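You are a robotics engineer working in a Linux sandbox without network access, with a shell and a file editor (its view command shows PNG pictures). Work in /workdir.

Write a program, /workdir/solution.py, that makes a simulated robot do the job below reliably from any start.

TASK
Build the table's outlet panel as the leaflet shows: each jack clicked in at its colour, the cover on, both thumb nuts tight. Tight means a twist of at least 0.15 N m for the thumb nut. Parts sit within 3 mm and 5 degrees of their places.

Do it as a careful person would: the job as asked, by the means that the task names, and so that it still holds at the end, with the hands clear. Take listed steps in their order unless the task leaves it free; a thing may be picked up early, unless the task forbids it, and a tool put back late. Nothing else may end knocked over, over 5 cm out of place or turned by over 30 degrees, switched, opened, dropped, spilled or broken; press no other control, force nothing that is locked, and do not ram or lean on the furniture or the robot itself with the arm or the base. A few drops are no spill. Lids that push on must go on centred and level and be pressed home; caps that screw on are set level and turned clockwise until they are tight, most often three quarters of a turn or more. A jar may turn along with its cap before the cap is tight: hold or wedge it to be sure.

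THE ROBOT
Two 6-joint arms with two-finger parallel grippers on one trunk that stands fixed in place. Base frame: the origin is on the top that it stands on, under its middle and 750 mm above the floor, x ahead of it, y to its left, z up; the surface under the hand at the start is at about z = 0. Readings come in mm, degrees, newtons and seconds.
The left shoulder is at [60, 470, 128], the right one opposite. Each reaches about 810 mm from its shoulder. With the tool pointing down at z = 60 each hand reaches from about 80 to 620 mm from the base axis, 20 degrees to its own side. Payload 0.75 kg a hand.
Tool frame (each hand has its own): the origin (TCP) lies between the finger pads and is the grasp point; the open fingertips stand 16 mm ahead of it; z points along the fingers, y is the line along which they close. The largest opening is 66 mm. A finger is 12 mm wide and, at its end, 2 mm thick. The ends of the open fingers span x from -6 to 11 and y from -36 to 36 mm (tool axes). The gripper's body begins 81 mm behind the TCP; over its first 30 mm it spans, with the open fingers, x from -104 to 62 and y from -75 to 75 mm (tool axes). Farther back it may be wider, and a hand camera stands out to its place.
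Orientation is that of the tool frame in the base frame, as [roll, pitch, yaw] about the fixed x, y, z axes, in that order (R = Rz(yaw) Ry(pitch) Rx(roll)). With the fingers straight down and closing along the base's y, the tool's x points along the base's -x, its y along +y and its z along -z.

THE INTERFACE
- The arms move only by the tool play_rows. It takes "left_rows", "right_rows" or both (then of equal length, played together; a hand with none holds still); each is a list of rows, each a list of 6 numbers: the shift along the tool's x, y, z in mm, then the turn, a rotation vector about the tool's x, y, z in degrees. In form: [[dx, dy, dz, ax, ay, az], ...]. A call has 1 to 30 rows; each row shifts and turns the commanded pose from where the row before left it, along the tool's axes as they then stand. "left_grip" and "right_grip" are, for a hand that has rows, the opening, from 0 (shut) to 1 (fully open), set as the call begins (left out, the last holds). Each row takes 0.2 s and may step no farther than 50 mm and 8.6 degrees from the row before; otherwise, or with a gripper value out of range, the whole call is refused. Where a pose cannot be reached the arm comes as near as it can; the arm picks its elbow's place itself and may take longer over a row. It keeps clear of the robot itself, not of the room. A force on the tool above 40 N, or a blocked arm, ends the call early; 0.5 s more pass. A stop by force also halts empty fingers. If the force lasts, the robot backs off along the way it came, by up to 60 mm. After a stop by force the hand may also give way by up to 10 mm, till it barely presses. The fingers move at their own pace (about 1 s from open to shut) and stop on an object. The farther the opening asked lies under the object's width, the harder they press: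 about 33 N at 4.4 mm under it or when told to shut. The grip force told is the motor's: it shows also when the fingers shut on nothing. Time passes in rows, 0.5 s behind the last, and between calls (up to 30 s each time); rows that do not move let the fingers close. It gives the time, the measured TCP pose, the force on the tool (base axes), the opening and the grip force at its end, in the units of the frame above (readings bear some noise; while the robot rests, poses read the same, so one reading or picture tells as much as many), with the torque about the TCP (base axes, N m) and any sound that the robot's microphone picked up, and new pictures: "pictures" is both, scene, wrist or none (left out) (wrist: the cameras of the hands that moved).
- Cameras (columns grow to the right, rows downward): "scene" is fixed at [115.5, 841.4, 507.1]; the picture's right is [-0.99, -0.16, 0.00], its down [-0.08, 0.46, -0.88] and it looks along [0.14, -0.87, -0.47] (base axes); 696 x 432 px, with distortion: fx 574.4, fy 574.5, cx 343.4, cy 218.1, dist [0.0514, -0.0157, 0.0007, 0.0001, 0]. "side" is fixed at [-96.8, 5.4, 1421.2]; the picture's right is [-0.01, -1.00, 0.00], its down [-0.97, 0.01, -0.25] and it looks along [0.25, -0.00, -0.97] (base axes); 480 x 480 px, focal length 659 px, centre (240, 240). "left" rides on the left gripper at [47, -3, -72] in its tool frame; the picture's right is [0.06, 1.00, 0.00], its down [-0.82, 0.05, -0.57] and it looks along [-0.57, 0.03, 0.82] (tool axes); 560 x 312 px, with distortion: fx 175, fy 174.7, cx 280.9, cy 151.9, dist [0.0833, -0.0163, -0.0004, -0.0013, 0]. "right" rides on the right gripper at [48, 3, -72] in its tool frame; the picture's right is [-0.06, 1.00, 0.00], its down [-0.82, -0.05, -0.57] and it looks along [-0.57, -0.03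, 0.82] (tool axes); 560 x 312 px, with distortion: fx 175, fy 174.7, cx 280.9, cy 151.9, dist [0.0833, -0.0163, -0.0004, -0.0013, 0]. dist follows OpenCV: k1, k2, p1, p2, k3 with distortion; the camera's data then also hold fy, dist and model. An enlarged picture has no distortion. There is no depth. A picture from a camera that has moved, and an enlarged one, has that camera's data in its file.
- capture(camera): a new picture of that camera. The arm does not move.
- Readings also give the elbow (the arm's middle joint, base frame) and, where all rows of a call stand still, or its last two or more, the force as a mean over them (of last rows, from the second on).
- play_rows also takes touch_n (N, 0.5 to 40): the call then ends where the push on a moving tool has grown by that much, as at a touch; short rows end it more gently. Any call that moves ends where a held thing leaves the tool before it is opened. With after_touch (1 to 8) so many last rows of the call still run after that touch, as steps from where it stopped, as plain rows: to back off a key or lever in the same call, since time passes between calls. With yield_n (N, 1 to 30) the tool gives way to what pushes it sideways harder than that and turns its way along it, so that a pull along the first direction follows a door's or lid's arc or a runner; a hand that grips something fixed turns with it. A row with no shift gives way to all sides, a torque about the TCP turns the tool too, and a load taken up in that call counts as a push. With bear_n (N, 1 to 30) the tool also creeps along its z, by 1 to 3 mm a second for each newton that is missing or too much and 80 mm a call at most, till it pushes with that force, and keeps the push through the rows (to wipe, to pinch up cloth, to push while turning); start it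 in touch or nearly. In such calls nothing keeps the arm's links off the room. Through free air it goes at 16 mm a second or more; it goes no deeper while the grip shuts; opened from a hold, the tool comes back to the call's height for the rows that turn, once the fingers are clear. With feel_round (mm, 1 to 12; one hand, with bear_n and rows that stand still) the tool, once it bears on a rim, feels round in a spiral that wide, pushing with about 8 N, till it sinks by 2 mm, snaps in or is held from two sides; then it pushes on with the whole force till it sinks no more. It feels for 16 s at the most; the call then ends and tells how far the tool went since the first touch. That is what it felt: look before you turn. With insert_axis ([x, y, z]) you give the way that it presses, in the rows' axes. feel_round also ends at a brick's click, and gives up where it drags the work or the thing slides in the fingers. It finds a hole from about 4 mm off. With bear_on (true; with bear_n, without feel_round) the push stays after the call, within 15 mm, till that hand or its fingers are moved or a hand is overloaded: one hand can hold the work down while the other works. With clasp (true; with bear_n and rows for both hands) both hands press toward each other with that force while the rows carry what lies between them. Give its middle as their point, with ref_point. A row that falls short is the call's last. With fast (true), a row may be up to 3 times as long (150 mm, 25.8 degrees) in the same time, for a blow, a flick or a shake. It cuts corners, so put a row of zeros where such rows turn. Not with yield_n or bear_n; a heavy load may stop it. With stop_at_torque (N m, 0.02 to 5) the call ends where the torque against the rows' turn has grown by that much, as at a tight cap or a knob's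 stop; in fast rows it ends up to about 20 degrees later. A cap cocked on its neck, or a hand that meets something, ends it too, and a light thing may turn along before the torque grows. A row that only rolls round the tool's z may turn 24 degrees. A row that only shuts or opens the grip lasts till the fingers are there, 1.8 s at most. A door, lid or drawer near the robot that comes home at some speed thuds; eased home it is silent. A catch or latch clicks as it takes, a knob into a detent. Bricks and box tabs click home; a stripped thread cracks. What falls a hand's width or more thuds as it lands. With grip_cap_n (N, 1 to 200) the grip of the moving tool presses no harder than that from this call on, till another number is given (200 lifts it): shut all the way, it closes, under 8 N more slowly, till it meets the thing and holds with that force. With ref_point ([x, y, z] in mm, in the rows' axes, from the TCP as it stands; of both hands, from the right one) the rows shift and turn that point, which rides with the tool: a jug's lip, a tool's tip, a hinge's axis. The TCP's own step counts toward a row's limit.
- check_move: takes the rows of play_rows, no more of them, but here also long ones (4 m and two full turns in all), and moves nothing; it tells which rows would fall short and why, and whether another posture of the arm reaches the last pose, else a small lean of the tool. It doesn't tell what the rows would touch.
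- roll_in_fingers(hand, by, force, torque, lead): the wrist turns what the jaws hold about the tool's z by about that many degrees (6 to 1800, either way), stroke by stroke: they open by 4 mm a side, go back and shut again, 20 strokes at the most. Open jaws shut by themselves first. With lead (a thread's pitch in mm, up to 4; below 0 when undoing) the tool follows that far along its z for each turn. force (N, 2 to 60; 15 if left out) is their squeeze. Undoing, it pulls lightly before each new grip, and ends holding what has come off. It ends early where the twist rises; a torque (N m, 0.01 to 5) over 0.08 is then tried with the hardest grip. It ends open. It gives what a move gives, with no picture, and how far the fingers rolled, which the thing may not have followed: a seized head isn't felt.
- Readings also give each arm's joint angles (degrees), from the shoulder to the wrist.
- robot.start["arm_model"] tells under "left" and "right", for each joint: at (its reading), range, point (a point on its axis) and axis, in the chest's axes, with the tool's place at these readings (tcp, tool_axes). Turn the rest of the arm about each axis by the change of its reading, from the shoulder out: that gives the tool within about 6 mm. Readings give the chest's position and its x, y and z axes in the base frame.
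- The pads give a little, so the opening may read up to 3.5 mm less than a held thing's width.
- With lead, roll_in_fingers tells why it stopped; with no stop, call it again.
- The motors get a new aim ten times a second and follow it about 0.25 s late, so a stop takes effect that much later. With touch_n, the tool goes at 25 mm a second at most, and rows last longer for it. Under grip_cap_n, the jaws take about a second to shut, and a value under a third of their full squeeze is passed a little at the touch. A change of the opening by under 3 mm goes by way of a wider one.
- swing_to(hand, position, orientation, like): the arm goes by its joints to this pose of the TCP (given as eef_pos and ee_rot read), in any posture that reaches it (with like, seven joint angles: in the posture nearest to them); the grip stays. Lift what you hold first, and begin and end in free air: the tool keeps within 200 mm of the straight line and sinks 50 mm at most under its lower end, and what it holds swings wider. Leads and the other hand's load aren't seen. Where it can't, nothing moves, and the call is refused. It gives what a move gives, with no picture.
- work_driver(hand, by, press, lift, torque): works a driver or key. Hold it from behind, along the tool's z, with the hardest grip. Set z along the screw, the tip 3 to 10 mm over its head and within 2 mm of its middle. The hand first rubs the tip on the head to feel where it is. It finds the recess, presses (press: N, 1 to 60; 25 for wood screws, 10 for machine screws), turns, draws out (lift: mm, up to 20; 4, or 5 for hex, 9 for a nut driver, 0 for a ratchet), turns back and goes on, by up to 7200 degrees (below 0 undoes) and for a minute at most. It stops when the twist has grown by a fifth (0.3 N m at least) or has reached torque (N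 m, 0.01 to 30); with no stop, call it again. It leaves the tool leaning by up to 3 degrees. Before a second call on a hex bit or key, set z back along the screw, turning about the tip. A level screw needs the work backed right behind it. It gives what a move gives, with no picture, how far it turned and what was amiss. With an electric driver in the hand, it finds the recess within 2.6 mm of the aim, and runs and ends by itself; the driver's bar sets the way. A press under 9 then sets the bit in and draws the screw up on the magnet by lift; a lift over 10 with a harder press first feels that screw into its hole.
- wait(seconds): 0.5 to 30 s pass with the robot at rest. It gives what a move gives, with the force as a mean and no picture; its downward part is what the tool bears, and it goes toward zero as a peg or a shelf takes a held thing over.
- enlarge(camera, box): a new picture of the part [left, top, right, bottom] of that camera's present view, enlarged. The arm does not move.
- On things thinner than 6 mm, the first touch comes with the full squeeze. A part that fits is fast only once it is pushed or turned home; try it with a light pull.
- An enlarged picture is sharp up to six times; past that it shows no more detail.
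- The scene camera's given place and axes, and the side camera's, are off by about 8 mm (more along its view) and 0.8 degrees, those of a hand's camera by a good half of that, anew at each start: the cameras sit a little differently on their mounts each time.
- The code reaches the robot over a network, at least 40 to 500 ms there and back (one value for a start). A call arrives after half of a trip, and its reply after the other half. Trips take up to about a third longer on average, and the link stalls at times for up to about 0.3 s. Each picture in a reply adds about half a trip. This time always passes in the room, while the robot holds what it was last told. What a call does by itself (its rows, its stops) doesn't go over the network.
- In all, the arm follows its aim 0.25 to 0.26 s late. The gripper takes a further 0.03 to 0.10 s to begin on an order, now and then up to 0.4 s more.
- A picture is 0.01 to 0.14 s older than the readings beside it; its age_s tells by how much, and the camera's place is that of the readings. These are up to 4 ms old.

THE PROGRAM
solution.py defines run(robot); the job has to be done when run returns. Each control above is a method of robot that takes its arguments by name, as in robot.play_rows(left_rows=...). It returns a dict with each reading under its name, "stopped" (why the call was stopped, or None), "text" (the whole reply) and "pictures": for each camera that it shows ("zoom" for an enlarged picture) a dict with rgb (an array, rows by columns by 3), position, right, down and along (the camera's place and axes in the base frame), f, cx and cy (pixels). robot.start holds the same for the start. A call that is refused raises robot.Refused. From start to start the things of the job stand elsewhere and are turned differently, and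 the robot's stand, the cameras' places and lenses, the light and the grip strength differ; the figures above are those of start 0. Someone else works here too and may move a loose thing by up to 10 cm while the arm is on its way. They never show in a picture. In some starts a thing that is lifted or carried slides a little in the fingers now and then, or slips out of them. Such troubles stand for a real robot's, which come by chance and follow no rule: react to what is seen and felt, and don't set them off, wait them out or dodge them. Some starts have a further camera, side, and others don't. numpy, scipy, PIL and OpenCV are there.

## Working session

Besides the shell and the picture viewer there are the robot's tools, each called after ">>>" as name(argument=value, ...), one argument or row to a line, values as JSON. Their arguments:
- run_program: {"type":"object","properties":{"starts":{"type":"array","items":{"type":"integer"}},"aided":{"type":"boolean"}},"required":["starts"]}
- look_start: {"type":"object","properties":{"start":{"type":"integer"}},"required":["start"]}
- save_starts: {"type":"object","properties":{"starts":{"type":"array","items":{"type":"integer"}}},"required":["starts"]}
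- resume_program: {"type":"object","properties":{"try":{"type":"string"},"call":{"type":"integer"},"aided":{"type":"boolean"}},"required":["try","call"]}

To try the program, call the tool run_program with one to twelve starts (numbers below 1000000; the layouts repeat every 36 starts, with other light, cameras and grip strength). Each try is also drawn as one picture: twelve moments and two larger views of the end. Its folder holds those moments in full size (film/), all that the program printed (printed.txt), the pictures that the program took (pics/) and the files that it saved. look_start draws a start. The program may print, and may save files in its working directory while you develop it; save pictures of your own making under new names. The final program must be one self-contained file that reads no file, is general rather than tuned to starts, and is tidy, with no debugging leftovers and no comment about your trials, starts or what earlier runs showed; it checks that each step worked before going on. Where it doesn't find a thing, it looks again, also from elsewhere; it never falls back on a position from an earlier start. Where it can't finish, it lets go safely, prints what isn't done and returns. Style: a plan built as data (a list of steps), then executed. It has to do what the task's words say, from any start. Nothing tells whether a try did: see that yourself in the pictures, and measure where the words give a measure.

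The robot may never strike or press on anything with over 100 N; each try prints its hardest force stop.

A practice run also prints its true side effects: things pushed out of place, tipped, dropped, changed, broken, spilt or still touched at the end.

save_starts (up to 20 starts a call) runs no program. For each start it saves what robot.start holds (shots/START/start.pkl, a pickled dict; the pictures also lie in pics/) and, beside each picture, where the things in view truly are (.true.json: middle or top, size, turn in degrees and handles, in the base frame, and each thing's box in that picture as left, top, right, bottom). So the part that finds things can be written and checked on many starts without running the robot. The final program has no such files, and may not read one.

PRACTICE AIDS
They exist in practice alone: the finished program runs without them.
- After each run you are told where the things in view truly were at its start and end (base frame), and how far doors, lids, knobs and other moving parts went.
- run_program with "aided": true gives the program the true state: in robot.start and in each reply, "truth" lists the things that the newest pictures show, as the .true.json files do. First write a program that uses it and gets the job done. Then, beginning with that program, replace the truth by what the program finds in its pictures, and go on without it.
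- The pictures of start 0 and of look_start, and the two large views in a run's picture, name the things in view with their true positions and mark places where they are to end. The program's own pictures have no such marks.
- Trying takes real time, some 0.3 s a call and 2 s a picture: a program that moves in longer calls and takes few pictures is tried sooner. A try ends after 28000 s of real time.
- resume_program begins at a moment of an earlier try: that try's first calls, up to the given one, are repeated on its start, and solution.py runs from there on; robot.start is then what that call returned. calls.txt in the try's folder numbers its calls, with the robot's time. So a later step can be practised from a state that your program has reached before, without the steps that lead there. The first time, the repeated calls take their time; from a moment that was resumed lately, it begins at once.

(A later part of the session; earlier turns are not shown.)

```bash
cd /workdir; cat src/e_arm.py src/h_plan.py
```

```text
# ---------------------------------------------------------------- moving an arm

FULL_OPENING = 66.0
NEAR_BOX = (130, 25, 430, 192)
WIDE_BOX = (130, 0, 430, 167)
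FAR_BOX = (80, 0, 480, 223)
SIGHT_LINE = 12.0
STRAIGHTEST = 34.0
TRAVEL_HEIGHT = 75.0
RUN_UP = np.array([0.5, 0, 0, 0.9, 0, 0.9])


class Trouble(Exception):
    """A step did not work out."""


class Arm:
    """One arm with its camera. Poses are those of the real fingers; q holds the angles that are read."""

    def __init__(self, robot, hand):
        self.robot, self.hand, self.kin = robot, hand, Kinematics(robot.start, hand)
        self.heard = ""
        self.read(robot.start)
        picture = robot.start["pictures"][hand]
        axes = Rotation.from_matrix(np.c_[picture["right"], picture["down"], picture["along"]])
        self.mount = inv(self.kin.tool(self.q)) @ pose(picture["position"], axes.as_matrix())
        self.errors = np.zeros(17)
        self.aim, self.wish, self.way, self.trim = self.q.copy(), self.q.copy(), np.ones(6), np.zeros(6)
        self.synced, self.fresh, self.rows_played = False, True, 0

    def read(self, reply):
        self.reply = reply
        R = Rotation.from_euler("xyz", reply[self.hand + "_ee_rot"], degrees=True).as_matrix()
        self.q = self.kin.joints(pose(reply[self.hand + "_eef_pos"], R))
        self.opening = reply[self.hand + "_opening"]
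        self.heard += str(reply.get("heard") or "")
        return reply

    def footing(self, errors):
        return pose(self.kin.shoulder) @ step(np.r_[errors[12:], 0]) @ pose(-self.kin.shoulder)

    def tool_at(self, q, errors=None):
        """The errors are six joint offsets, a small move of the tool, and one of the arm's foot."""
        errors = self.errors if errors is None else errors
        return self.footing(errors) @ self.kin.tool(q + errors[:6]) @ step(errors[6:12])

    @property
    def tool(self):
        return self.tool_at(self.q)

    def joints_for(self, T, roll=0.0):
        links = inv(self.footing(self.errors)) @ T @ inv(step(self.errors[6:12]))
        return self.kin.joints(links, roll + self.errors[5]) - self.errors[:6]

    def reaches(self, q):
        return bool(q[2] > STRAIGHTEST and np.all(q > self.kin.low + 5) and np.all(q < self.kin.high - 5))

    def bearing(self, point):
        x, y = np.asarray(point[:2]) - self.kin.shoulder[:2]
        return np.degrees(np.arctan2(y, x)), np.hypot(x, y)

    def facing(self, point, distance, heading=None, slant=0):
        """Joint angles from which the camera sees the point above the fingers, as steeply as it can."""
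        sight, outward = about_y(-SIGHT_LINE)[:, 2], self.bearing(point)[0]
        for lean in range(slant, 60, 5):
            R = turn(-lean * about_z(outward)[:, 1]) @ down(outward if heading is None else heading, SIGHT_LINE)
            q = self.joints_for(pose(point - R @ (self.mount[:3, 3] + distance * sight), R))
            if self.reaches(q):
                return q
        return None

    def lag(self, q, way):
        """How far the aim must lead each joint, against friction and weight, when it goes this way."""
        out = norm((self.kin.tool(q) @ [0, 0, -self.kin.hand, 1])[:2] - self.kin.shoulder[:2])
        return self.trim + np.where(way > 0, [0.12, 0.1 - 0.001 * out, -0.12, 0.18, 0.15, 0.15],
                                    [-0.12, 0.2 - 0.004 * out, -0.8, -0.18, -0.22, -0.15])

    def between(self, a, b, pace):
        """Joint angles on the way from a to b, round the shoulder, pace millimetres apart."""
        A, B = self.kin.tool(a), self.kin.tool(b)
        rounds = [(T[0, 3] - self.kin.shoulder[0]) + 1j * (T[1, 3] - self.kin.shoulder[1]) for T in (A, B)]
        swing = np.angle(rounds[1] / rounds[0])
        length = max(norm(B[:3, 3] - A[:3, 3]), abs(swing) * np.abs(rounds).max(),
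                     5.5 * abs(b[5] - a[5] - (b[0] - a[0])), 5.5 * norm(turn_of(A[:3, :3].T @ B[:3, :3])))
        path = []
        for s in np.linspace(0, 1, int(length / pace) + 2)[1:-1]:
            at = (abs(rounds[0]) + s * (abs(rounds[1]) - abs(rounds[0]))) * np.exp(1j * (np.angle(rounds[0]) + s * swing))
            z = (1 - s) * about_z(np.degrees(s * swing)) @ A[:3, 2] + s * about_z(np.degrees((s - 1) * swing)) @ B[:3, 2]
            x = np.cross([0, 1, 0], z)
            R = np.c_[x / norm(x), np.cross(z, x) / norm(x) / norm(z), z / norm(z)]
            q = self.kin.joints(pose((*(self.kin.shoulder[:2] + (at.real, at.imag)), A[2, 3] + s * (B[2, 3] - A[2, 3])), R))
            plain = a + s * (b - a)
            path.append(plain if np.isnan(q).any() else np.r_[q[:5], plain[5]])
        return path + [b]

    def follow(self, *legs, opening=None, **options):
        """Plays legs of (joint angles, pace), with the aim led ahead of the joints' friction."""
        rows = []
        for goal, pace in legs:
            if np.isnan(goal).any():
                raise Trouble("a pose is out of reach")
        for goal, pace in legs:
            for q in self.between(self.wish, goal, pace):
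                self.way = np.where(abs(q - self.wish) > 1e-3, np.sign(q - self.wish), self.way)
                aim = np.clip(q + self.lag(q, self.way), self.kin.low + 0.3, self.kin.high - 0.3)
                whole = step_of(inv(self.kin.tool(self.aim)) @ self.kin.tool(aim))
                parts = int(max(norm(whole[:3]) / 48, norm(whole[3:]) / 8.3)) + 1
                stops = [self.kin.tool(s) for s in np.linspace(self.aim, aim, parts + 1)]
                rows += [step_of(inv(A) @ B).tolist() for A, B in zip(stops, stops[1:])]
                self.aim, self.wish = aim, q
        if opening is not None:
            options[self.hand + "_grip"] = float(np.clip(opening / FULL_OPENING, 0, 1))
        self.rows_played += len(rows)
        for first in range(0, len(rows), 30):
            reply = self.read(self.robot.play_rows(**{self.hand + "_rows": rows[first:first + 30]}, **options))
            if reply["stopped"] or "out of reach" in reply["text"]:
                self.lose_aim()
                return reply["stopped"] or "out of reach"
        return None

    def hold_still(self, rows=1, opening=None, **options):
        if opening is not None:
            options[self.hand + "_grip"] = float(np.clip(opening / FULL_OPENING, 0, 1))
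        return self.read(self.robot.play_rows(**{self.hand + "_rows": [[0.0] * 6] * rows}, **options))

    def above(self, q, level):
        """Joint angles with the tool at least this high, drawn in toward the shoulder where it must be."""
        T = self.tool_at(q)
        if T[2, 3] >= level:
            return q
        inward = -about_z(self.bearing(T[:3, 3])[0])[:, 0]
        for pull in range(0, 100, 10):
            high = self.joints_for(pose((0, 0, level - T[2, 3]) + pull * inward) @ T, q[5])
            if high[2] > STRAIGHTEST - 6:
                break
        return high

    def travel(self, q, level=TRAVEL_HEIGHT + FINGER_TIP + 10, opening=None):
        """Up, across and down."""
        legs = [(self.above(self.wish, level), 30), (self.above(q, level), 45), (q, 30)]
        if not self.synced or self.rows_played > 60:
            self.must(self.follow(legs.pop(0)))
            self.sync()
        self.must(self.follow(*legs, opening=opening))

    def settle_on(self, T, run=28, pace=8, opening=None):
        """Comes straight down on T with every joint arriving as it did the time before, and learns from the miss."""
        goal, top, start = (self.joints_for(raised(T, rise), self.wish[5]) for rise in (0, run, run + 12))
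        now = self.tool_at(self.wish)
        rise = self.joints_for(raised(now, max(0, T[2, 3] + run - now[2, 3])), self.wish[5])
        self.must(self.follow((rise, 15), (start - RUN_UP, 20), (top, 5), (goal, pace), opening=opening))
        if self.tool[2, 3] - T[2, 3] < 7:
            self.trim += (1.0 if self.fresh else 0.6) * np.clip(goal - self.q, -1.5, 1.5)
            self.fresh = False

    def move(self, T, pace=8, **options):
        return self.follow((self.joints_for(T, self.wish[5]), pace), **options)

    def lift(self):
        """Straight up from where the tool is, slowly at first."""
        slow = self.above(self.q, self.tool[2, 3] + 20)
        return self.follow((slow, 5), (self.above(self.q, self.tool[2, 3] + 50), 15))

    def must(self, stopped):
        if stopped:
            raise Trouble(f"the {self.hand} arm was stopped: {stopped}")

    def park(self):
        self.travel(self.joints_for(pose(self.kin.shoulder + (280, 0, 60), down(0))), opening=FULL_OPENING)

    def lose_aim(self):
        self.aim, self.wish, self.synced = self.q.copy(), self.q.copy(), False

    def sync(self):
        """Tells the robot the aim outright, after calls that moved it by themselves."""
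        T = self.kin.tool(self.aim)
        self.read(self.robot.swing_to(hand=self.hand, position=T[:3, 3].tolist(), like=self.reply[self.hand + "_joint angles"],
                                      orientation=Rotation.from_matrix(T[:3, :3]).as_euler("xyz", degrees=True).tolist()))
        self.synced, self.fresh, self.rows_played, self.trim = True, True, 0, np.zeros(6)

    def picture(self, box=NEAR_BOX):
        picture = self.robot.enlarge(camera=self.hand, box=[float(b) for b in box])["pictures"]["zoom"]
        return View(picture, self.tool @ self.mount, [(fingers(self.opening), self.tool)])
# ---------------------------------------------------------------- choosing grasps

# tip: how high the fingertips hold the part for fitting it; across: the axes along which they may close then,
# with their costs; turns: the turns under which it is the same; slide: how it may shift and turn in the fingers.
# Heights above its seat: clear of its neighbours; entries, where it must be lined up; home, under which it is in.
Kind = namedtuple("Kind", "tip across turns slide clear entries home")
MODULE = Kind(17, {1: 0}, (0, 180), (3, 0.3, 3, 0.4, 5, 0.4), 40, (12,), 4)
JACK = MODULE._replace(tip=21.5, across={1: 0, 0: 5}, clear=20, entries=(18,), home=10)
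KINDS = dict.fromkeys(("mains", "fuse", "charger", "video", "blank"), MODULE) | {
    "white carrier": MODULE._replace(turns=(0,)), "black carrier": MODULE._replace(turns=(0,)),
    "barrier": MODULE._replace(across={0: 0, 1: 25}, clear=16), "end block": MODULE._replace(clear=48, entries=(46, 12)),
    "red jack": JACK, "yellow jack": JACK, "blue jack": JACK, "green jack": JACK,
    "cover": Kind(8, {1: 0}, (0, 180), (3, 0.3, 1, 0.3, 2, 0.4), 36, (22,), 4),
    "nut": Kind(1.5, {1: 0}, (0, 120, 240), (2.5, 0.3, 0.1, 0.2, 0.2, 0.2), 5, (3,), 3)}

Grasp = namedtuple("Grasp", "arm hold width opening cost")


def corners_of(shape, T):
    return apply(T, shape.corners.reshape(-1, 3))


def hand_points(opening):
    """Points on the fingers, open this far, and on the gripper's body."""
    points = [(FINGER_X + x * (5.5 + 0.235 * back), side * (opening / 2 + out * (1.5 + 0.36 * back)), FINGER_TIP - back)
              for back in (0, 5, 10, 16, 22, 30, 40, 55, 70) for x in (-1, -0.3, 0.3, 1) for side in (-1, 1) for out in (0, 1)]
    points += [(x, y, z) for x in np.linspace(-104, 62, 9) for y in np.linspace(-75, 75, 7) for z in (-81, -111)]
    return np.array(points + [(x, y, -68) for x in (35, 50, 66) for y in (-22, 0, 22)])


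class Room:
    """What stands on the table, as boxes, to keep the hands clear of."""

    def __init__(self, things, chassis, arms):
        boxes = [(thing.T, thing.shape.lo.min(0), thing.shape.hi.max(0)) for thing in things]
        boxes += [(chassis, (-187, -25.5, 0), (187, 25.5, BAY_TOP)), (chassis, (-187, -46, 0), (187, 46, BAY_FLOOR))]
        boxes += [(chassis, (x - 3, -3, 0), (x + 3, 3, STUD_TOP)) for x in (-STUD_X, STUD_X)]
        boxes += [(np.eye(4), (-45, -45, 0), (45, 45, 600)), (np.eye(4), (-58, -58, 0), (58, 58, 60))]
        self.back = np.array([inv(b[0]) for b in boxes])
        self.lo, self.hi = (np.array([b[i] for b in boxes], float) for i in (1, 2))
        self.shoulders = [arm.kin.shoulder[:2] for arm in arms]
        self.leaflet = chassis[0, 3] + 165

    def gap(self, points):
        local = np.einsum("bij,pj->bpi", self.back[:, :3, :3], points) + self.back[:, None, :3, 3]
        beyond = np.maximum(self.lo[:, None] - local, local - self.hi[:, None])
        gaps = [(norm(np.maximum(beyond, 0)) + np.minimum(beyond.max(2), 0)).min(), 2 * points[:, 2].min() + 2]
        for at in self.shoulders:
            out = norm(points[:, :2] - at)
            gaps += [np.maximum(out - 98, points[:, 2] - 20).min(), (out - 55).min()]
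        return min(gaps)

    def cost(self, tool, opening):
        """Grows as the hand comes near anything; infinite where it would touch."""
        points = hand_points(opening)
        world, body = apply(tool, points), points[:, 2] < -60
        gap = min(self.gap(world[~body]), self.gap(world[body]) - 4)
        near = world[abs(world[:, 1]) < 260]
        over = np.max(near[:, 0] - 0.4 * near[:, 2] - self.leaflet, initial=0)
        return np.inf if gap < 0.5 else 60 / gap + over / 2


def holding(heading, tilt, tip):
    """The tool's pose in a part's frame, with the fingertips' middle at tip."""
    R = down(heading, tilt)
    return pose(tip - R @ (FINGER_X, 0, FINGER_TIP), R)


def posture(arm, T):
    """The cost of working at this tool pose and coming down on it."""
    low, high = arm.joints_for(T), arm.joints_for(raised(T, 85))
    if not (arm.reaches(low) and arm.reaches(high) and abs(low[5] - high[5]) < 90 and low[4] > 20):
        return np.inf
    return max(0, 58 - low[2]) / 2 + max(0, abs(low[5]) - 150) / 2


def grasps(arms, thing, T, room, fitting):
    """The ways to take the thing at T, best first: for fitting it, or else for moving or tipping it."""
    size, kind, found = thing.shape.size, KINDS[thing.name], []
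    frame, axes, tilts, headings = np.eye(4), kind.across, range(-35, 36, 5), (0, 180)
    if not fitting:
        up = np.sign(T[2, :3]) * (abs(T[2, :3]) == abs(T[2, :3]).max())
        level = np.eye(3)[np.flatnonzero(up == 0)[0]]
        frame = pose((0, 0, size[2] / 2) - up * size / 2, np.c_[level, np.cross(up, level), up])
        size, axes = abs(frame[:3, :3].T @ size), {0: 0, 1: 0}
        tilts = (0, 10, -10, 20, -20, 30, -30, 40, -40, 45, -45, 50, -50)
    if thing.name == "nut" and fitting:
        tilts, headings = (0,), range(0, 360, 30)
    for axis, heading, tilt in product(axes, headings, tilts):
        if size[axis] > FULL_OPENING - 10:
            continue
        height = kind.tip if lean_of(T) < 30 and abs(tilt) < 40 else max(size[2] / 2 - 3, 1.5)
        hold = frame @ holding(heading + 90 * (axis == 0), tilt, (0, 0, height + 5 * abs(np.sin(np.radians(tilt)))))
        if thing.name == "nut" and fitting:
            hold = hold @ pose((FINGER_X, 0, 0))
        price = {size[axis] + play: room.cost(T @ hold, size[axis] + play) + extra for play, extra in ((14, 0), (7, 6))}
        opening = min(price, key=price.get)
        for arm in arms if np.isfinite(price[opening]) else ():
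            cost = posture(arm, T @ hold) + price[opening] + abs(tilt) / 3 + axes[axis]
            if np.isfinite(cost):
                found.append(Grasp(arm, hold, size[axis], opening, cost))
    return sorted(found, key=lambda g: g.cost)


def best_route(choices, goals, room):
    """The cheapest (cost, grasp, goal) that takes a thing to one of the goals."""
    best = (np.inf, None, None)
    for grasp in choices:
        for goal in goals if grasp.cost < best[0] else ():
            cost = grasp.cost + posture(grasp.arm, goal @ grasp.hold)
            if cost < best[0]:
                cost += room.cost(goal @ grasp.hold, grasp.width + 7)
                best = (cost, grasp, goal) if cost < best[0] else best
    return best
```

```bash
cd /workdir; cat src/i_look.py src/j_work.py
```

```text
# ---------------------------------------------------------------- keeping track of the table

# The spots that the cameras look at, as rings round a shoulder: (radius, bearings outward from straight ahead).
SURVEYS = (((170, (80, 30, -20, -80)), (300, (-83, -48, -13, 22)), (430, (17, -8, -33, -58, -80)), (560, (-66, -43, -20, 3))),
           ((140, (110, 55, -50, -105)), (240, (-100, -65, -30, 5, 45)), (365, (28, 0, -24, -46, -69, -92)),
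            (495, (-88, -70, -50, -31, -10, 12))))


class Bench:
    """The arms, and what is known of the things on the table."""

    def __init__(self, robot):
        self.robot = robot
        self.arms = [Arm(robot, hand) for hand in ("left", "right")]
        self.calibration = Calibration(self.arms)
        self.things, self.chassis, self.busy, self.views = [], None, None, []

    def use(self, arm):
        """Sends the other arm out of the way."""
        if self.busy is not arm:
            self.arms[arm is self.arms[0]].park()
        self.busy = arm

    def calibrate(self):
        for arm in self.arms[::-1]:
            self.use(arm)
            arm.sync()
            self.calibration.first_look(arm)
            self.calibration.tour(arm)
        self.chassis = Thing("chassis", self.calibration.chassis)

    def room(self, without=None):
        return Room([t for t in self.things if t is not without], self.chassis.T, self.arms)

    def around(self, view, *without):
        """The things that may hide others in this view."""
        near = [t for t in self.things + [self.chassis] if t not in without]
        return [(t.shape, t.T) for t in near if t.shape.size[0] > 100 or
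                np.all(abs(view.pixels(t.middle) - view.centre) < view.centre + 100)]

    def look_at(self, point, distance, arm=None, heading=None, slant=0, box=WIDE_BOX):
        if arm is None:
            arm = min(self.arms, key=lambda a: a.bearing(point)[1] - 60 * (a is self.busy))
        q = arm.facing(np.asarray(point, float), distance, heading, slant)
        if q is None:
            return None
        self.use(arm)
        arm.travel(q, opening=FULL_OPENING)
        return arm.picture(box)

    def survey(self, rings):
        views = []
        for arm in sorted(self.arms, key=lambda a: a is not self.busy):
            outward = np.sign(arm.kin.shoulder[1])
            spots = [arm.kin.shoulder[:2] + r * about_z(outward * a)[:2, 0] for r, bearings in rings for a in bearings]
            views += [self.look_at((x, y, 20), 340, arm) for x, y in spots if y < 475]
        views = [view for view in views if view]
        self.views += views
        return views

    def may_be(self, thing):
        """Tells whether a loose thing could be there."""
        near = min(arm.bearing(thing.middle)[1] for arm in self.arms)
        return 95 < near < 680 and thing.middle[0] > -60 and not any(thing.overlaps(t) for t in self.things + [self.chassis])

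    def accept(self, views, wanted):
        """Adds the wanted things that the views show, with a closer look at the doubtful; returns what is still wanted."""
        wanted = dict(wanted)
        for thing in find_parts(views, wanted, self.may_be):
            if thing.name not in wanted or not self.may_be(thing):
                continue
            count, may_lie = wanted[thing.name]
            first = thing.score
            if thing.score < 0.74 or not thing.upright:
                view = self.look_at(thing.middle, 200, slant=20) if thing.name != "cover" else None
                closer = find_parts([view], {thing.name: (1, may_lie)}, thing.overlaps) if view else []
                thing = closer[0] if closer else Thing(thing.name, thing.T, thing.score * (view is None))
            note("cand", thing.name, thing.middle, "%.2f %.2f" % (first, thing.score), thing.upright)
            if thing.score > 0.62:
                self.things.append(thing)
                wanted[thing.name] = (count - 1, may_lie)
                wanted = {name: want for name, want in wanted.items() if want[0]}
        return wanted

    def find_all(self, names):
        wanted = {name: (names.count(name), "jack" in name) for name in SHAPES if name in names}
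        for rings in SURVEYS:
            wanted = wanted and self.accept(self.survey(rings), wanted)

    def search(self, name, near=None):
        """Looks for a part in any posture: round a point if one is given, then all over the table."""
        wanted, views = {name: (1, name != "cover")}, []
        for shifts in () if near is None else (((0, 0), (-50, 30)), ((90, 0), (-45, 100), (-45, -100))):
            views += [self.look_at((*(near[:2] + shift), 20), 300, slant=10) for shift in shifts]
            wanted = wanted and self.accept([view for view in views if view], wanted)
            if not wanted:
                return
        for rings in SURVEYS:
            wanted = wanted and self.accept(self.survey(rings), wanted)
        if wanted:
            raise Trouble(f"the {name} was not found")

    def panel(self):
        """The chassis and all that is fitted to it, as one shape."""
        parts = [self.chassis] + [thing for thing in self.things if thing.fitted]
        return Shape([(apply(inv(self.chassis.T) @ thing.T, corners), colour, disc) for thing in parts
                      for corners, colour, disc in zip(thing.shape.corners, thing.shape.colour, thing.shape.disc)], 1.5)

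    def find_panel(self):
        """Looks for the chassis again, as it may have been moved."""
        for shift in ((0, 0), (-60, -60), (-60, 60), (60, 0)):
            view = self.look_at((*(self.chassis.T[:2, 3] + shift), 0), 300, heading=0, box=FAR_BOX)
            for rough in (self.chassis.T, chassis_by_strips(view)) if view else ():
                if rough is not None:
                    T, found, _ = fit(view, self.panel(), rough, spread_of((3, 3, 1), (0.3, 0.3, 1)), searches=3)
                    note("panel", "%.2f" % found, step_of(inv(self.chassis.T) @ T))
                    if found > 0.55:
                        return self.shift_panel(levelled(T))
        raise Trouble("the chassis was not found")

    def relocate(self, view, thing, shift, angle):
        """Corrects a resting thing's pose from a view; tells whether the view showed it there."""
        seen = examine(view, thing.name, thing.T, shift, angle, self.around(view, thing), 3 if shift > 2 else 2, 0.25)
        note("reloc", thing.name, "%.2f" % seen.score, step_of(inv(thing.T) @ seen.T))
        if seen.score > 0.45:
            thing.T = seen.T
        return seen.score > 0.45

    def expect(self, view, thing, shift, angle):
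        if view is None or not self.relocate(view, thing, shift, angle):
            raise Trouble(f"the {thing.name} is not where it was expected")

    def shift_panel(self, T):
        """Takes a new pose of the chassis for all that is fitted to it."""
        change = T @ inv(self.chassis.T)
        for thing in self.things:
            thing.T = change @ thing.T if thing.fitted else thing.T
        self.chassis.T = T

    def clutter(self, points):
        """How strong the edges are that the survey showed at these points on the table."""
        rough = []
        for view in self.views:
            uv = view.pixels(points)
            if view.shows(uv).all():
                rough.append(np.percentile(view.sample(view.roughness, uv), 90))
        return min(rough, default=0.05)
# ---------------------------------------------------------------- handling the parts

FIRM_HOLD = (0.5, 0.25, 0.6, 0.4, 0.4, 0.3)
TRAY_FLOOR = 5.0


def in_part(spread, hold):
    """A spread given in the tool's axes, about the fingertips, as one in the held part's axes."""
    R, tip = hold[:3, :3], apply(hold, (FINGER_X, 0, FINGER_TIP - 4))
    turns = R * np.array(spread[3:])
    return np.block([[R * np.array(spread[:3]), np.cross(tip, np.radians(turns).T).T], [np.zeros((3, 3)), turns]])


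class Handler(Bench):
    """Takes parts up and moves them. hold is the tool's pose in the held part's frame."""

    def __init__(self, robot):
        super().__init__(robot)
        self.held = self.grasp = self.gripped = self.hold = self.taken_from = None
        self.tries, self.dice = 0, np.random.default_rng(0)

    def come_over(self, thing, grasp, height, spread, level=None):
        """Centres the open fingers above the thing; level is the height of what it stands on, where that is known."""
        arm = grasp.arm
        for _ in range(4):
            arm.settle_on(raised(thing.T @ grasp.hold, height), 20, opening=grasp.opening)
            view = arm.picture()
            self.expect(view, thing, *spread)
            if level is not None:
                top = thing.shape.size[2]
                thing.T[:3, 3] = view.on_plane(view.pixels(apply(thing.T, (0, 0, top))), level + top) - top * thing.T[:3, 2]
            miss = inv(raised(thing.T @ grasp.hold, height)) @ arm.tool
            note("over", step_of(miss))
            if norm(miss[:2, 3]) < (1.5 if level is None else 0.7) and norm(turn_of(miss[:3, :3])) < 2:
                break

    def touch_down(self, thing, grasp):
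        """The height of what the thing stands on, felt with the open fingers."""
        arm = grasp.arm
        arm.must(arm.move(raised(thing.T @ grasp.hold, -7), 4))
        level = apply(arm.tool, (FINGER_X, 0, FINGER_TIP))[2]
        note("level", level, thing.T[2, 3], arm.reply[arm.hand + "_force"])
        if level > TRAY_FLOOR + 3.5:
            raise Trouble(f"the fingers met something beside the {thing.name}")
        return level

    def pick(self, thing, grasp):
        arm, top = grasp.arm, corners_of(thing.shape, thing.T)[:, 2].max()
        rough, fine = (4, 3), (1.5, 1)
        if thing.name == "cover":
            end = min((apply(thing.T, (x, 0, 24)) for x in (-150, 150)), key=lambda p: arm.bearing(p)[1])
            self.expect(self.look_at(end, 190, arm), thing, 4, 1)
            rough, fine = (1, 0.5), (0.5, 0.3)
        self.use(arm)
        over = top + 8 - apply(thing.T @ grasp.hold, (FINGER_X, 0, FINGER_TIP))[2]
        arm.travel(arm.joints_for(raised(thing.T @ grasp.hold, over + 43)), opening=grasp.opening + 20)
        self.expect(arm.picture(WIDE_BOX), thing, *rough)
        self.come_over(thing, grasp, over, fine)
        if thing.name == "nut" and thing.upright:
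            self.come_over(thing, grasp, over, fine, self.touch_down(thing, grasp))
        arm.must(arm.move(thing.T @ grasp.hold, 5))
        arm.hold_still(1, opening=0)
        arm.hold_still(2)
        off = step_of(inv(thing.T @ grasp.hold) @ arm.tool)
        note("shut", arm.opening, grasp.width, off)
        if abs(arm.opening + 1 - grasp.width) > 3.5:
            raise Trouble(f"the fingers did not close on the {thing.name}")
        self.held, self.grasp, self.taken_from = thing, grasp, thing.T
        self.gripped = self.hold = grasp.hold @ step(off * (1, 0, 1, 0, 1, 0))
        arm.must(arm.lift())

    def hover(self, T, height):
        """Carries the held thing over T, and finds from two pictures how it sits in the fingers."""
        arm, thing = self.grasp.arm, self.held
        depth = self.hold[2, 3] if thing.upright else 30
        arm.travel(arm.joints_for(raised(T @ self.hold, height + 32)), TRAVEL_HEIGHT + depth + 5)
        far = arm.picture()
        arm.settle_on(raised(T @ self.hold, height), 20)
        near = arm.picture()
        found = self.feel_hold(near.together_with(far), may_have_slid=True)
        return far, near, found

    def feel_hold(self, view, may_have_slid=False):
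        """Updates the hold from a view; returns how well that shows the thing."""
        arm, thing = self.grasp.arm, self.held
        prior, slide = arm.tool @ inv(self.gripped), KINDS[thing.name].slide
        T, found, _ = fit(view, thing.shape, prior, in_part(np.minimum(FIRM_HOLD, slide), self.gripped), searches=0)
        if may_have_slid:
            slid, better, _ = fit(view, thing.shape, prior, in_part(slide, self.gripped), searches=3)
            note("  wide", "%.2f %.2f" % (found, better), step_of(inv(prior) @ slid))
            if better > found + 0.02:
                T, found, self.gripped = slid, better, inv(slid) @ arm.tool
        if found > 0.5:
            self.hold, thing.T = inv(T) @ arm.tool, T
        note("  hold", "%.2f" % found, step_of(inv(self.gripped) @ self.hold))
        return found

    def let_go(self):
        arm, thing = self.grasp.arm, self.held
        thing.T, self.held = arm.tool @ inv(self.hold), None
        arm.follow((arm.q, 5))
        arm.hold_still(3, opening=self.grasp.width + 7)
        arm.must(arm.lift())

    def set_down(self, T):
        arm, thing = self.grasp.arm, self.held
        self.hover(T, 14)
        arm.must(arm.move(raised(T @ self.hold, -4), 3))
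        note("set", step_of(inv(T) @ arm.tool @ inv(self.hold)))
        self.let_go()
        thing.T = pose((*thing.T[:2, 3], T[2, 3]), T[:3, :3])

    def spots(self, thing):
        """Clear places on the table, those first that both arms reach well."""
        room = self.room(thing)
        ring = np.array([(r * np.cos(a), r * np.sin(a), 4) for r in (0, 15) for a in np.arange(0, 6, 1.0)])
        disc = np.array([(x, y, 2) for x in range(-32, 33, 3) for y in range(-32, 33, 3) if np.hypot(x, y) < 33])
        spots = []
        for x in range(110, 500, 20):
            for y in range(-200, 201, 20):
                gap = min(room.gap(ring + (x, y, 0) + (0, 0, 12)), room.leaflet - x - 30)
                if gap > 25 and room.gap(ring + (x, y, 0)) > 9:
                    spots.append((max(arm.bearing((x, y))[1] for arm in self.arms) - 2 * min(gap, 34) + max(0, 170 - np.hypot(x, y)), x, y))
        for _, x, y in sorted(spots):
            if self.clutter(disc + (x, y, 0)) < 0.02:
                yield x, y

    def choices(self, thing, room, fitting):
        """The grasps of a resting thing: low ones avoid rims, and after a failure their order is shuffled."""
        found = []
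        for grasp in grasps(self.arms, thing, thing.T, room, fitting):
            tips = [(FINGER_X + x, side * (grasp.opening / 2 + y), FINGER_TIP) for x in (-4, 0, 4) for y in (0, 2, 4) for side in (-1, 1)]
            tips = apply(thing.T @ grasp.hold, tips)
            rims = 150 * self.clutter(tips) if tips[:, 2].mean() < TRAY_FLOOR + 6 else 0
            found.append(grasp._replace(cost=grasp.cost + rims + self.dice.uniform(-5, 5) * self.tries))
        return sorted(found, key=lambda grasp: grasp.cost)

    def route(self, thing, goals):
        """The next (grasp, place, whether that is one of the goals) on the thing's way."""
        room, best = self.room(thing), (np.inf, None, None, False)
        if thing.upright:
            best = best_route(self.choices(thing, room, True), goals, room) + (True,)
        if best[0] < 45 or (thing.name == "cover" and best[1]):
            return best[1:]
        choices = self.choices(thing, room, thing.name == "nut" and thing.upright)
        overturned = lean_of(thing.T) > 135
        ways = [rest for rest, _ in rests(thing.name, True)][1:3] if overturned else [np.eye(4)]
        for _, (x, y) in zip(range(6), self.spots(thing)):
            for yaw, way in product(range(0, 360, 30), ways):
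                stop = flat(x, y, 0, yaw) @ way
                cost, grasp, _ = best_route(choices, [stop], room)
                if cost + 15 < best[0]:
                    cost += 15 if overturned else 15 + best_route(grasps(self.arms, thing, stop, room, True), goals, room)[0]
                    best = (cost, grasp, stop, False) if cost < best[0] else best
            if best[0] < 70:
                break
        if best[1] is None:
            raise Trouble(f"there is no way to take the {thing.name}")
        return best[1:]

    def fetch(self, thing, base, seat):
        """Takes the thing up in the way that suits its seat; returns the seat as turned."""
        for _ in range(4):
            self.shift_panel(levelled(self.chassis.T))
            grasp, goal, last = self.route(thing, [base.T @ seat @ flat(0, 0, 0, a) for a in KINDS[thing.name].turns])
            note("ROUTE", thing.name, grasp.arm.hand, round(lean_of(grasp.hold) - 180), grasp.width, round(grasp.cost), last, goal[:2, 3])
            self.pick(thing, grasp)
            if last:
                return inv(base.T) @ goal
            self.set_down(goal)
        raise Trouble(f"the {thing.name} could not be brought within reach")

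    def free_hand(self):
        """Puts down what the working hand still holds, and lifts the hand clear."""
        arm, thing = self.busy, self.held
        arm.hold_still(2)
        arm.lose_aim()
        if thing:
            thing.T = arm.tool @ inv(self.hold)
        if thing and arm.opening > self.grasp.width / 2:
            arm.must(arm.lift())
            room, grasp = self.room(thing), self.grasp._replace(hold=self.hold, cost=0)
            stops = [flat(x, y, 0, yaw) for _, (x, y) in zip(range(4), self.spots(thing)) for yaw in range(0, 360, 45)]
            stop = None if thing.name == "cover" else best_route([grasp], stops, room)[2]
            self.set_down(self.taken_from if stop is None else stop)
        else:
            self.held = None
            arm.hold_still(3, opening=arm.opening + 7)
            arm.must(arm.lift())
```

```bash
cd /workdir; cat dev/vis.py dev/viewlib.py dev/logger.py; grep -E "level|pushed|twist|regrip|more|down|SEATED|TROUBLE|ROUTE" runs/016_start3/notes.txt | cut -c1-170 | head -130
```

```text
import glob
note=lambda *a:None
for f in sorted(glob.glob('/workdir/src/[a-y]_*.py')): exec(compile(open(f).read().replace('self.count = len(members)','self.count = len(members); self.dbg=(keep,mean,normal)'),f,'exec'))
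from viewlib import *
np.set_printoptions(suppress=True,linewidth=200,precision=2)
def campose(p): return pose(p['position'],Rotation.from_matrix(np.c_[p['right'],p['down'],p['along']]).as_matrix())
def undist(p):
    if 'dist' not in p: return p
    K=np.array([[p['f'],0,p['cx']-.5],[0,p['fy'],p['cy']-.5],[0,0,1]]); K2=K.copy(); K2[1,1]=p['f']
    q=dict(p); q['rgb']=cv2.undistort(p['rgb'],K,np.array(p['dist']),None,K2); return q
def draw(view,bodies,sc=2,img=None,col=(0,255,0),gamma=0.7):
    if img is None: img=cv2.resize((255*(view.rgb/255.)**gamma).astype(np.uint8),None,fx=sc,fy=sc,interpolation=cv2.INTER_CUBIC)
    for k,(sh,T) in enumerate(bodies):
        e=Edges(view,sh,T,bodies[:k]+bodies[k+1:],1)
        if not e.count: continue
        s,t=e.peaks()
        for uv,n,ss,tt in zip(e.uv,e.normal,s,t):
            d=np.array([n[1],-n[0]])*2.5
            a,b=[tuple(np.round(((uv+x*d+.5)*sc-.5)*16).astype(int)) for x in(-1,1)]
            cv2.line(img,a,b,col if tt>.4 and abs(ss)<1.1 else (255,0,255),1,cv2.LINE_AA,4)
    return img
def bundle(make,p0,items,fixed=(),iters=4,sig=1.0,verbose=True):
    """items: list of [view,T,others]; make(dict)->Shape"""
    p=dict(p0); names=[k for k in p if k not in fixed]; n=len(names)
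    for it in range(iters):
        sh=make(p); alt=[make({**p,k:p[k]+1e-4}) for k in names]
        H=np.eye(n)/sig**2; g=np.array([(p0[k]-p[k])/sig**2 for k in names]); back=[]; rs=[]
        for item in items:
            v,T,oth=item[:3]
            e=Edges(v,sh,T,oth,2 if it<2 else 1)
            if e.count<8: back.append(None); continue
            keep,mean,normal=e.dbg; eye=apply(inv(T),v.camera[:3,3])
            b=v.pixels(apply(T,next(sh.edges(eye))[keep]))
            Jp=[]
            for a in alt:
                pa=next(a.edges(eye))
                Jp.append(mean(((v.pixels(apply(T,pa[keep]))-b)*normal).sum(1))/1e-4)
            Jp=np.array(Jp).T; s,t=e.peaks(); w=e.weight*t/(1+(s/(1.5 if it<2 else 1))**2)**2*4
            A=e.jacobian.T@(e.jacobian*w[:,None])+np.eye(6)*(item[3] if len(item)>3 else 1e-2); B=e.jacobian.T@(Jp*w[:,None]); a=e.jacobian.T@(w*s)
            H+=Jp.T@(Jp*w[:,None])-B.T@np.linalg.solve(A,B); g+=Jp.T@(w*s)-B.T@np.linalg.solve(A,a); back.append((A,B,a)); rs.append(np.sqrt((w*s*s).sum()/w.sum()))
        d=np.linalg.solve(H,g)
        for k,x in zip(names,d): p[k]+=x
        for item,b in zip(items,back):
            if b: item[1]=item[1]@step(np.linalg.solve(b[0],b[2]-b[1]@d))
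    sd=np.sqrt(np.diag(np.linalg.inv(H)))
    if verbose: print('rms %.2f'%np.mean(rs),' '.join('%s=%.2f(%.2f)'%(k,p[k],s) for k,s in zip(names,sd)))
    return p
def darkmask(v,top=110):
    dark=cv2.GaussianBlur(v.rgb.max(2),(0,0),2)<32; dark[:top]=0
    dark=cv2.dilate(cv2.morphologyEx(dark.astype(np.uint8),cv2.MORPH_OPEN,np.ones((9,9))),np.ones((7,7))); v.free[dark>0]=0
    v.free[cv2.dilate((v.rgb.max(2)==0).astype(np.uint8),np.ones((5,5)))>0]=0
def calls(L): return {e[1]:e for e in L if e[0]=='call'}
def zoomof(C,n):
    while 'zoom' not in (C[n][4].get('pictures') or {}): n-=1
    return C[n][4]['pictures']['zoom']
import json
NAMES={'outlet chassis':'chassis','outlet cover':'cover','barrier':'barrier','end block':'end block','mains module':'mains','fuse module':'fuse','charger module':'charger','video module':'video','blank module':'blank'}
def truth(s):
    import re
    th={}
    for f in sorted(glob.glob(f'/workdir/shots/{s%36}/pics/*.true.json'),key=lambda f:'side' not in f):
        for t in json.load(open(f))['things']: th.setdefault((t['name'],tuple(t['centre'])),t)
    out=[]; car=['white carrier','black carrier']; jk=['red jack','yellow jack','blue jack']
    for t in th.values():
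        n=NAMES.get(t['name']) or (car.pop(0) if 'carrier' in t['name'] else jk.pop(0))
        out.append((n,flat(*t['centre'][:2],t['foot_top_z'][0],t['yaw']),t['tilt']))
    return out
def survey(run):
    L=load(run); C=calls(L); out=[]
    for e in L:
        if e[0]=='view' and e[1]=='survey':
            out.append((View(zoomof(C,e[2]),e[6],[(fingers(e[5]),e[7])]),e[3],e[4]))
    return L,out
def viewof(C,e): return View(zoomof(C,e[1]),e[3],[(fingers(o),T) for o,T in e[8]])
def crop(v,bodies,P,sc=2,r=110,raw=False,gamma=.7):
    im=draw(v,[] if raw else bodies,sc=sc,gamma=gamma); u=np.clip((v.pixels(P)*sc).astype(int),0,np.array(im.shape[1::-1]))
    return np.pad(im,((r,r),(r,r),(0,0)))[u[1]:u[1]+2*r,u[0]:u[0]+2*r]
def fits(run,ns,name=None):
    L=load('/workdir/runs/'+run); C=calls(L)
    return [(viewof(C,e),e) for e in L if e[0]=='fit' and e[1] in ns and e[2] and (name is None or e[2] in name)]
import pickle, glob, numpy as np, cv2
from PIL import Image
def lastrun(k=-1): return sorted(glob.glob('/workdir/runs/*'))[k]
def load(run): return pickle.load(open(run+'/log.pkl','rb'))
def pics(L):
    out=[]
    for e in L:
        for c,p in (e['reply'].get('pictures') or {}).items(): out.append((e['tag'],c,p,e))
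    return out
def sheet(ims,cols,path='/tmp/a.png',scale=1.0,gamma=0.7,labels=None):
    ims=[cv2.resize(np.ascontiguousarray(i),None,fx=scale,fy=scale,interpolation=cv2.INTER_CUBIC if scale>1 else cv2.INTER_AREA) for i in ims]
    h=max(i.shape[0] for i in ims); w=max(i.shape[1] for i in ims)
    rows=(len(ims)+cols-1)//cols
    W=np.zeros((rows*h,cols*w,3),np.uint8)
    for k,i in enumerate(ims):
        i=(255*(i/255.)**gamma).astype(np.uint8)
        if labels: cv2.putText(i,str(labels[k]),(4,14),0,0.45,(255,255,0),1)
        W[(k//cols)*h:(k//cols)*h+i.shape[0],(k%cols)*w:(k%cols)*w+i.shape[1]]=i
    Image.fromarray(W).save(path)
import pickle, time, traceback, json, glob, os
np.set_printoptions(suppress=True,linewidth=200,precision=1)
LOG=[]; NOTES=[]; PX=[None]
class Proxy:
    def __init__(s,r): s.r=r; s.start=r.start; s.Refused=r.Refused; s.n=0; s.t=0; PX[0]=s
    def __getattr__(s,name):
        f=getattr(s.r,name)
        def g(**k):
            r=f(**k); s.n+=1; s.t=r.get('time_s',s.t)
            LOG.append(('call',s.n,name,k,r))
            snd=[(a,b) for a,b in r.items() if 'sound' in a or 'heard' in a or 'micro' in a]+[l for l in r.get('text','').split('\n') if 'click' in l or 'thud' in l or 'crack' in l]
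            if r.get('stopped') or snd: note('reply',name,r.get('stopped'),snd)
            return r
        return g
def note(*a):
    NOTES.append('%d %.0f '%(PX[0].n,PX[0].t)+' '.join(('%.1f'%x if isinstance(x,float) else str(x)) for x in a)); open('notes.txt','a').write(NOTES[-1]+'\n')
_fit=fit
def fit(view,shape,prior,spread,others=(),searches=2):
    r=_fit(view,shape,prior,spread,others,searches)
    nm=lambda sh:([n for n,s in SHAPES.items() if s is sh]+[None])[0]
    LOG.append(('fit',PX[0].n,nm(shape),view.camera,prior,r,spread,[(nm(s),T) for s,T in others],[(-2*s.corners[0,4:,1].max(),T) for s,T in view.fingers],searches)); return r
def save(): pickle.dump(LOG,open('log.pkl','wb'))
NAMES={'outlet chassis':'chassis','outlet cover':'cover','barrier':'barrier','end block':'end block','mains module':'mains','fuse module':'fuse','charger module':'charger','video module':'video','blank module':'blank'}
def start_no(): return int(os.getcwd().split('start')[-1].split('_')[0])
def truth(s):
    th={}
    for f in sorted(glob.glob(f'/workdir/shots/{s%36}/pics/*.true.json'),key=lambda f:'side' not in f):
        for t in json.load(open(f))['things']: th.setdefault((t['name'],tuple(t['centre'])),t)
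    out=[]; car=['white carrier','black carrier']; jk=['red jack','yellow jack','blue jack']
    for t in th.values():
        n=NAMES.get(t['name']) or (car.pop(0) if 'carrier' in t['name'] else jk.pop(0))
        out.append((n,flat(*t['centre'][:2],t['foot_top_z'][0],t['yaw']),t['tilt']))
    return out
def dump(b,tag):
    st=dict(n=PX[0].n,place=b.calibration.place,arms=[{k:v for k,v in a.__dict__.items() if k not in('robot','kin','reply')} for a in b.arms],things=[(t.name,t.T,t.fitted) for t in b.things],chassis=b.chassis.T,busy=b.arms.index(b.busy) if b.busy else None)
    pickle.dump(st,open('state_%s.pkl'%tag,'wb')); note('state',tag)
def restore(b,path):
    st=pickle.load(open(path,'rb')); b.calibration.place=st['place']
    for a,d in zip(b.arms,st['arms']): a.__dict__.update(d)
    b.things=[]
    for n,T,f in st['things']: b.things.append(Thing(n,T)); b.things[-1].fitted=f
    b.chassis=Thing('chassis',st['chassis']); b.busy=None if st['busy'] is None else b.arms[st['busy']]
129 257 ROUTE end block right -10 41.8 5 True [ 404.6 -238.2]
148 298 down end block [-6.3, -6.0, 22.6] None
174 346 down end block [-1.6, -0.4, 22.9] None
190 375 down end block [-4.1, -2.3, 25.1] None
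204 401 down end block [-3.9, -0.5, 22.4] None
205 403 TROUBLE the end block does not go in
221 434 ROUTE end block right 0 41.8 -3 True [ 405.4 -238.2]
225 443 TROUBLE the end block is not where it was expected
239 472 ROUTE end block right -5 41.8 -5 True [ 405.  -237.9]
268 538 down end block [-5.6, -5.2, 21.9] None
280 559 down end block [-4.1, -2.3, 22.5] None
294 587 down end block [-4.8, -3.5, 26.9] None
310 618 down end block [-10.3, -6.6, 25.4] None
322 640 down end block [-2.5, -3.6, 24.4] None
323 643 TROUBLE the end block does not go in
339 674 ROUTE end block right -20 41.8 -5 True [ 405.5 -238.4]
358 713 down end block [-1.5, 2.2, 22.1] None
370 737 down end block [-2.0, -1.7, 22.4] None
382 759 down end block [-0.9, -0.5, 21.9] None
392 779 down end block [-1.7, -0.9, 22.6] None
410 814 down end block [-2.3, -1.6, 9.6] None
414 820 SEATED end block [-0.2  0.6  0.8 -0.  -0.3 -0.3]
414 820 ROUTE end block left 0 41.8 3 True [403.6  99.8]
440 878 down end block [-0.7, 0.3, 20.5] None
454 906 down end block [3.7, -3.5, 10.6] None
458 911 SEATED end block [-0.  -0.4  0.7  0.1  0.4 -0.2]
458 911 ROUTE cover right 0 50.5 8 True [403.5 -70.3]
478 964 down cover [-4.8, -6.3, 7.6] None
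482 969 SEATED cover [ 0.1  0.6  3.1 -1.2 -0.3  0.1]
482 969 TROUBLE the cover is not in its seat
491 989 ROUTE cover right 0 50.5 0 True [405.6 -69.3]
510 1032 down cover [0.6, -0.7, 19.7] None
522 1056 down cover [1.8, 2.3, 4.9] None
526 1062 SEATED cover [-0.  -0.1  1.3 -1.3  0.1  0. ]
526 1062 ROUTE nut right 0 24.6 7 True [ 404.9 -237.8]
531 1076 level 6.6 5.8 [-0.4, -1.1, 18.5]
548 1109 down nut [-2.2, -0.1, 8.4] None
549 1110 pushed 0.2 [1.9, 0.4, 10.4]
551 1121 twist -155.5 154.7 [-2.  0.  4.] [0.3, 1.4, 6.9] 10.0 None
559 1140 regrip [ 0.2 -1.5 -0.8] 0.83 [-0.5 -0.2  9.2]
561 1145 regrip [-0.2  1.1 -0.2] 0.86 [-0.5 -0.2  9.3]
563 1150 regrip [ 0.5  0.6 -0. ] 0.81 [-0.5 -0.2  9.3]
568 1167 twist -155.3 154.4 [-1.2 -0.4  3.3] [-0.8, -0.5, -0.2] 2.0 None
576 1185 regrip [ 0.   0.  -2.3] 0.87 [-0.5 -0.3  8.7]
581 1203 twist -155.4 154.6 [-1.3 -0.2  2.9] [-7.0, -2.7, -0.7] -2.0 None
589 1222 regrip [ 0.7 -0.3 -1.5] 0.83 [-0.5 -0.2  7.6]
594 1239 twist -154.6 155.1 [-1.4 -0.3  3.1] [-0.6, -1.3, 0.0] 3.0 None
602 1258 regrip [ 0.8 -0.3 -1.6] 0.86 [-0.5 -0.2  6.8]
604 1263 regrip [ 0.2 -0.8 -0.3] 0.83 [-0.5 -0.2  6.9]
609 1280 twist -155.0 154.9 [-0.2 -0.6  3.1] [-5.0, -2.1, 0.1] 1.0 None
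617 1299 regrip [-0.6 -0.9 -1.8] 0.89 [-0.5 -0.2  6.3]
619 1304 regrip [1.5 0.9 0.9] 0.84 [-0.4 -0.1  5.9]
621 1308 regrip [0.6 0.1 0. ] 0.90 [-0.5 -0.1  6. ]
626 1325 twist -154.6 155.2 [-0.8 -0.1  3.3] [-4.6, -1.7, -0.2] 3.0 None
634 1344 regrip [ 0.5 -0.1 -1.3] 0.88 [-0.5 -0.3  5.1]
639 1361 twist -155.1 154.7 [-1.5 -0.1  3.8] [-1.8, -0.6, 1.3] 6.0 None
647 1380 regrip [ 0.2 -0.1 -1.4] 0.92 [-0.5 -0.2  4.3]
652 1396 twist -154.4 154.4 [-1.4  0.1  3.4] [-2.7, -1.7, 1.1] 3.0 None
660 1416 regrip [ 0.7 -0.8 -1.4] 0.94 [-0.5 -0.2  3.6]
662 1420 regrip [ 0.4  0.  -0.2] 0.90 [-0.5 -0.2  3.5]
666 1433 twist -154.9 -50.1 [ 7.7 -1.8  3.1] [-2.1, -0.8, 0.0] -21.0 stopped in row 16 (right hand): the torque grew by the amount asked; the commanded pose is now the me
667 1434 more -48.1 5.0 [([400.0, -70.0], -90.0)]
668 1435 more -44.8 13.0 [([400.0, -70.0], -90.0)]
669 1437 more -41.3 30.0 [([400.0, -70.0], -90.0)]
670 1438 more -38.5 39.0 [([400.0, -70.0], -90.0)]
671 1439 more -33.9 35.0 [([400.0, -70.0], -90.0)]
672 1441 more -28.1 2.0 [([404.0, -68.0], -89.0)]
673 1443 more -24.6 1.0 [([404.0, -68.0], -89.0)]
674 1444 more -20.8 7.0 [([404.0, -68.0], -89.0)]
678 1450 SEATED nut [-1.5 -0.2 -0.3  0.   0.   0. ]
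678 1450 ROUTE nut right 0 24.6 6 False [170.   0.]
685 1472 level 1.5 2.8 [-0.2, -0.9, 19.3]
701 1504 ROUTE nut left 0 24.6 13 True [405.4 100.9]
713 1529 level 1.7 1.8 [-1.3, 3.6, 14.3]
730 1561 down nut [3.3, -2.9, 10.5] None
731 1562 pushed 1.8 [0.4, -0.5, 12.1]
733 1573 twist -155.6 155.0 [-0.7 -0.6  4.8] [-1.6, 1.5, 7.6] 4.0 None
741 1592 regrip [ 0.5 -0.2 -1. ] 0.77 [-0.1 -0.3  7.9]
746 1609 twist -155.3 155.0 [0.  0.4 3.9] [-5.4, 5.6, 0.3] 1.0 None
754 1628 regrip [ 0.6  0.3 -1.4] 0.77 [-0.1 -0.2  7. ]
759 1645 twist -155.7 154.4 [-0.6 -0.6  1.3] [1.7, -2.5, 1.4] 3.0 None
767 1665 regrip [ 1.1 -0.3 -1.4] 0.79 [-0.1 -0.3  6.2]
769 1670 regrip [ 1.1  0.7 -0.5] 0.81 [-0.1 -0.2  6.2]
771 1674 regrip [-0.1 -0.1  0.6] 0.79 [-0.1 -0.2  6.3]
776 1691 twist -155.4 155.0 [-0.4 -0.8  3.6] [-4.9, 6.3, 0.9] -2.0 None
784 1710 regrip [ 0.9  0.9 -0.4] 0.73 [-0.1 -0.1  5.3]
786 1715 regrip [ 0.1 -0.2 -0.6] 0.75 [-0.1 -0.1  5.3]
791 1732 twist -155.6 154.9 [-0.3  0.8  3.2] [0.2, -1.0, 3.0] 1.0 None
799 1751 regrip [ 0.4  0.2 -1.3] 0.75 [-0.  -0.1  4.6]
804 1768 twist -155.5 155.1 [-0.2  0.5  3.6] [-2.2, 2.3, 1.4] -2.0 None
812 1786 regrip [ 0.9 -0.2 -2. ] 0.79 [-0.1 -0.1  3.6]
814 1791 regrip [ 0.4 -0.2  0.2] 0.77 [-0.  -0.1  3.8]
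819 1808 twist -156.0 154.4 [-0.3  0.4  3.1] [7.7, -7.1, 8.1] -2.0 None
827 1827 regrip [ 0.6 -0.1 -1.3] 0.75 [ 0.  -0.1  3. ]
832 1844 twist -155.4 154.6 [-0.4 -0.3  3.4] [-2.0, 1.3, 3.1] 2.0 None
840 1863 regrip [ 0.6 -1.  -0.7] 0.70 [ 0.  -0.1  2.1]
842 1867 regrip [ 0.6  1.2 -0.2] 0.72 [-0.  -0.1  2.1]
844 1871 regrip [0.1 0.9 0.5] 0.68 [-0.  -0.1  2.1]
846 1875 regrip [-0.1  0.1 -0.4] 0.78 [ 0.  -0.1  2.3]
850 1885 twist -155.4 -115.7 [-0.1 -0.4  3.7] [-4.0, 3.9, -2.4] -18.0 stopped in row 7 (left hand): the torque grew by the amount asked; the commanded pose is now the mea
851 1887 more -114.5 31.0 [([404.0, -68.0], -89.0)]
852 1888 more -110.5 30.0 [([404.0, -68.0], -89.0)]
853 1889 more -106.4 27.0 [([404.0, -68.0], -89.0)]
854 1891 more -102.2 30.0 [([404.0, -68.0], -89.0)]
855 1892 more -97.8 15.0 [([404.0, -68.0], -89.0)]
856 1893 more -93.5 20.0 [([404.0, -68.0], -89.0)]
857 1895 more -89.5 18.0 [([404.0, -68.0], -89.0)]
858 1896 more -85.1 8.0 [([404.0, -68.0], -89.0)]
862 1902 SEATED nut [-0.4  0.   0.3  0.1  0.1 -0. ]
```

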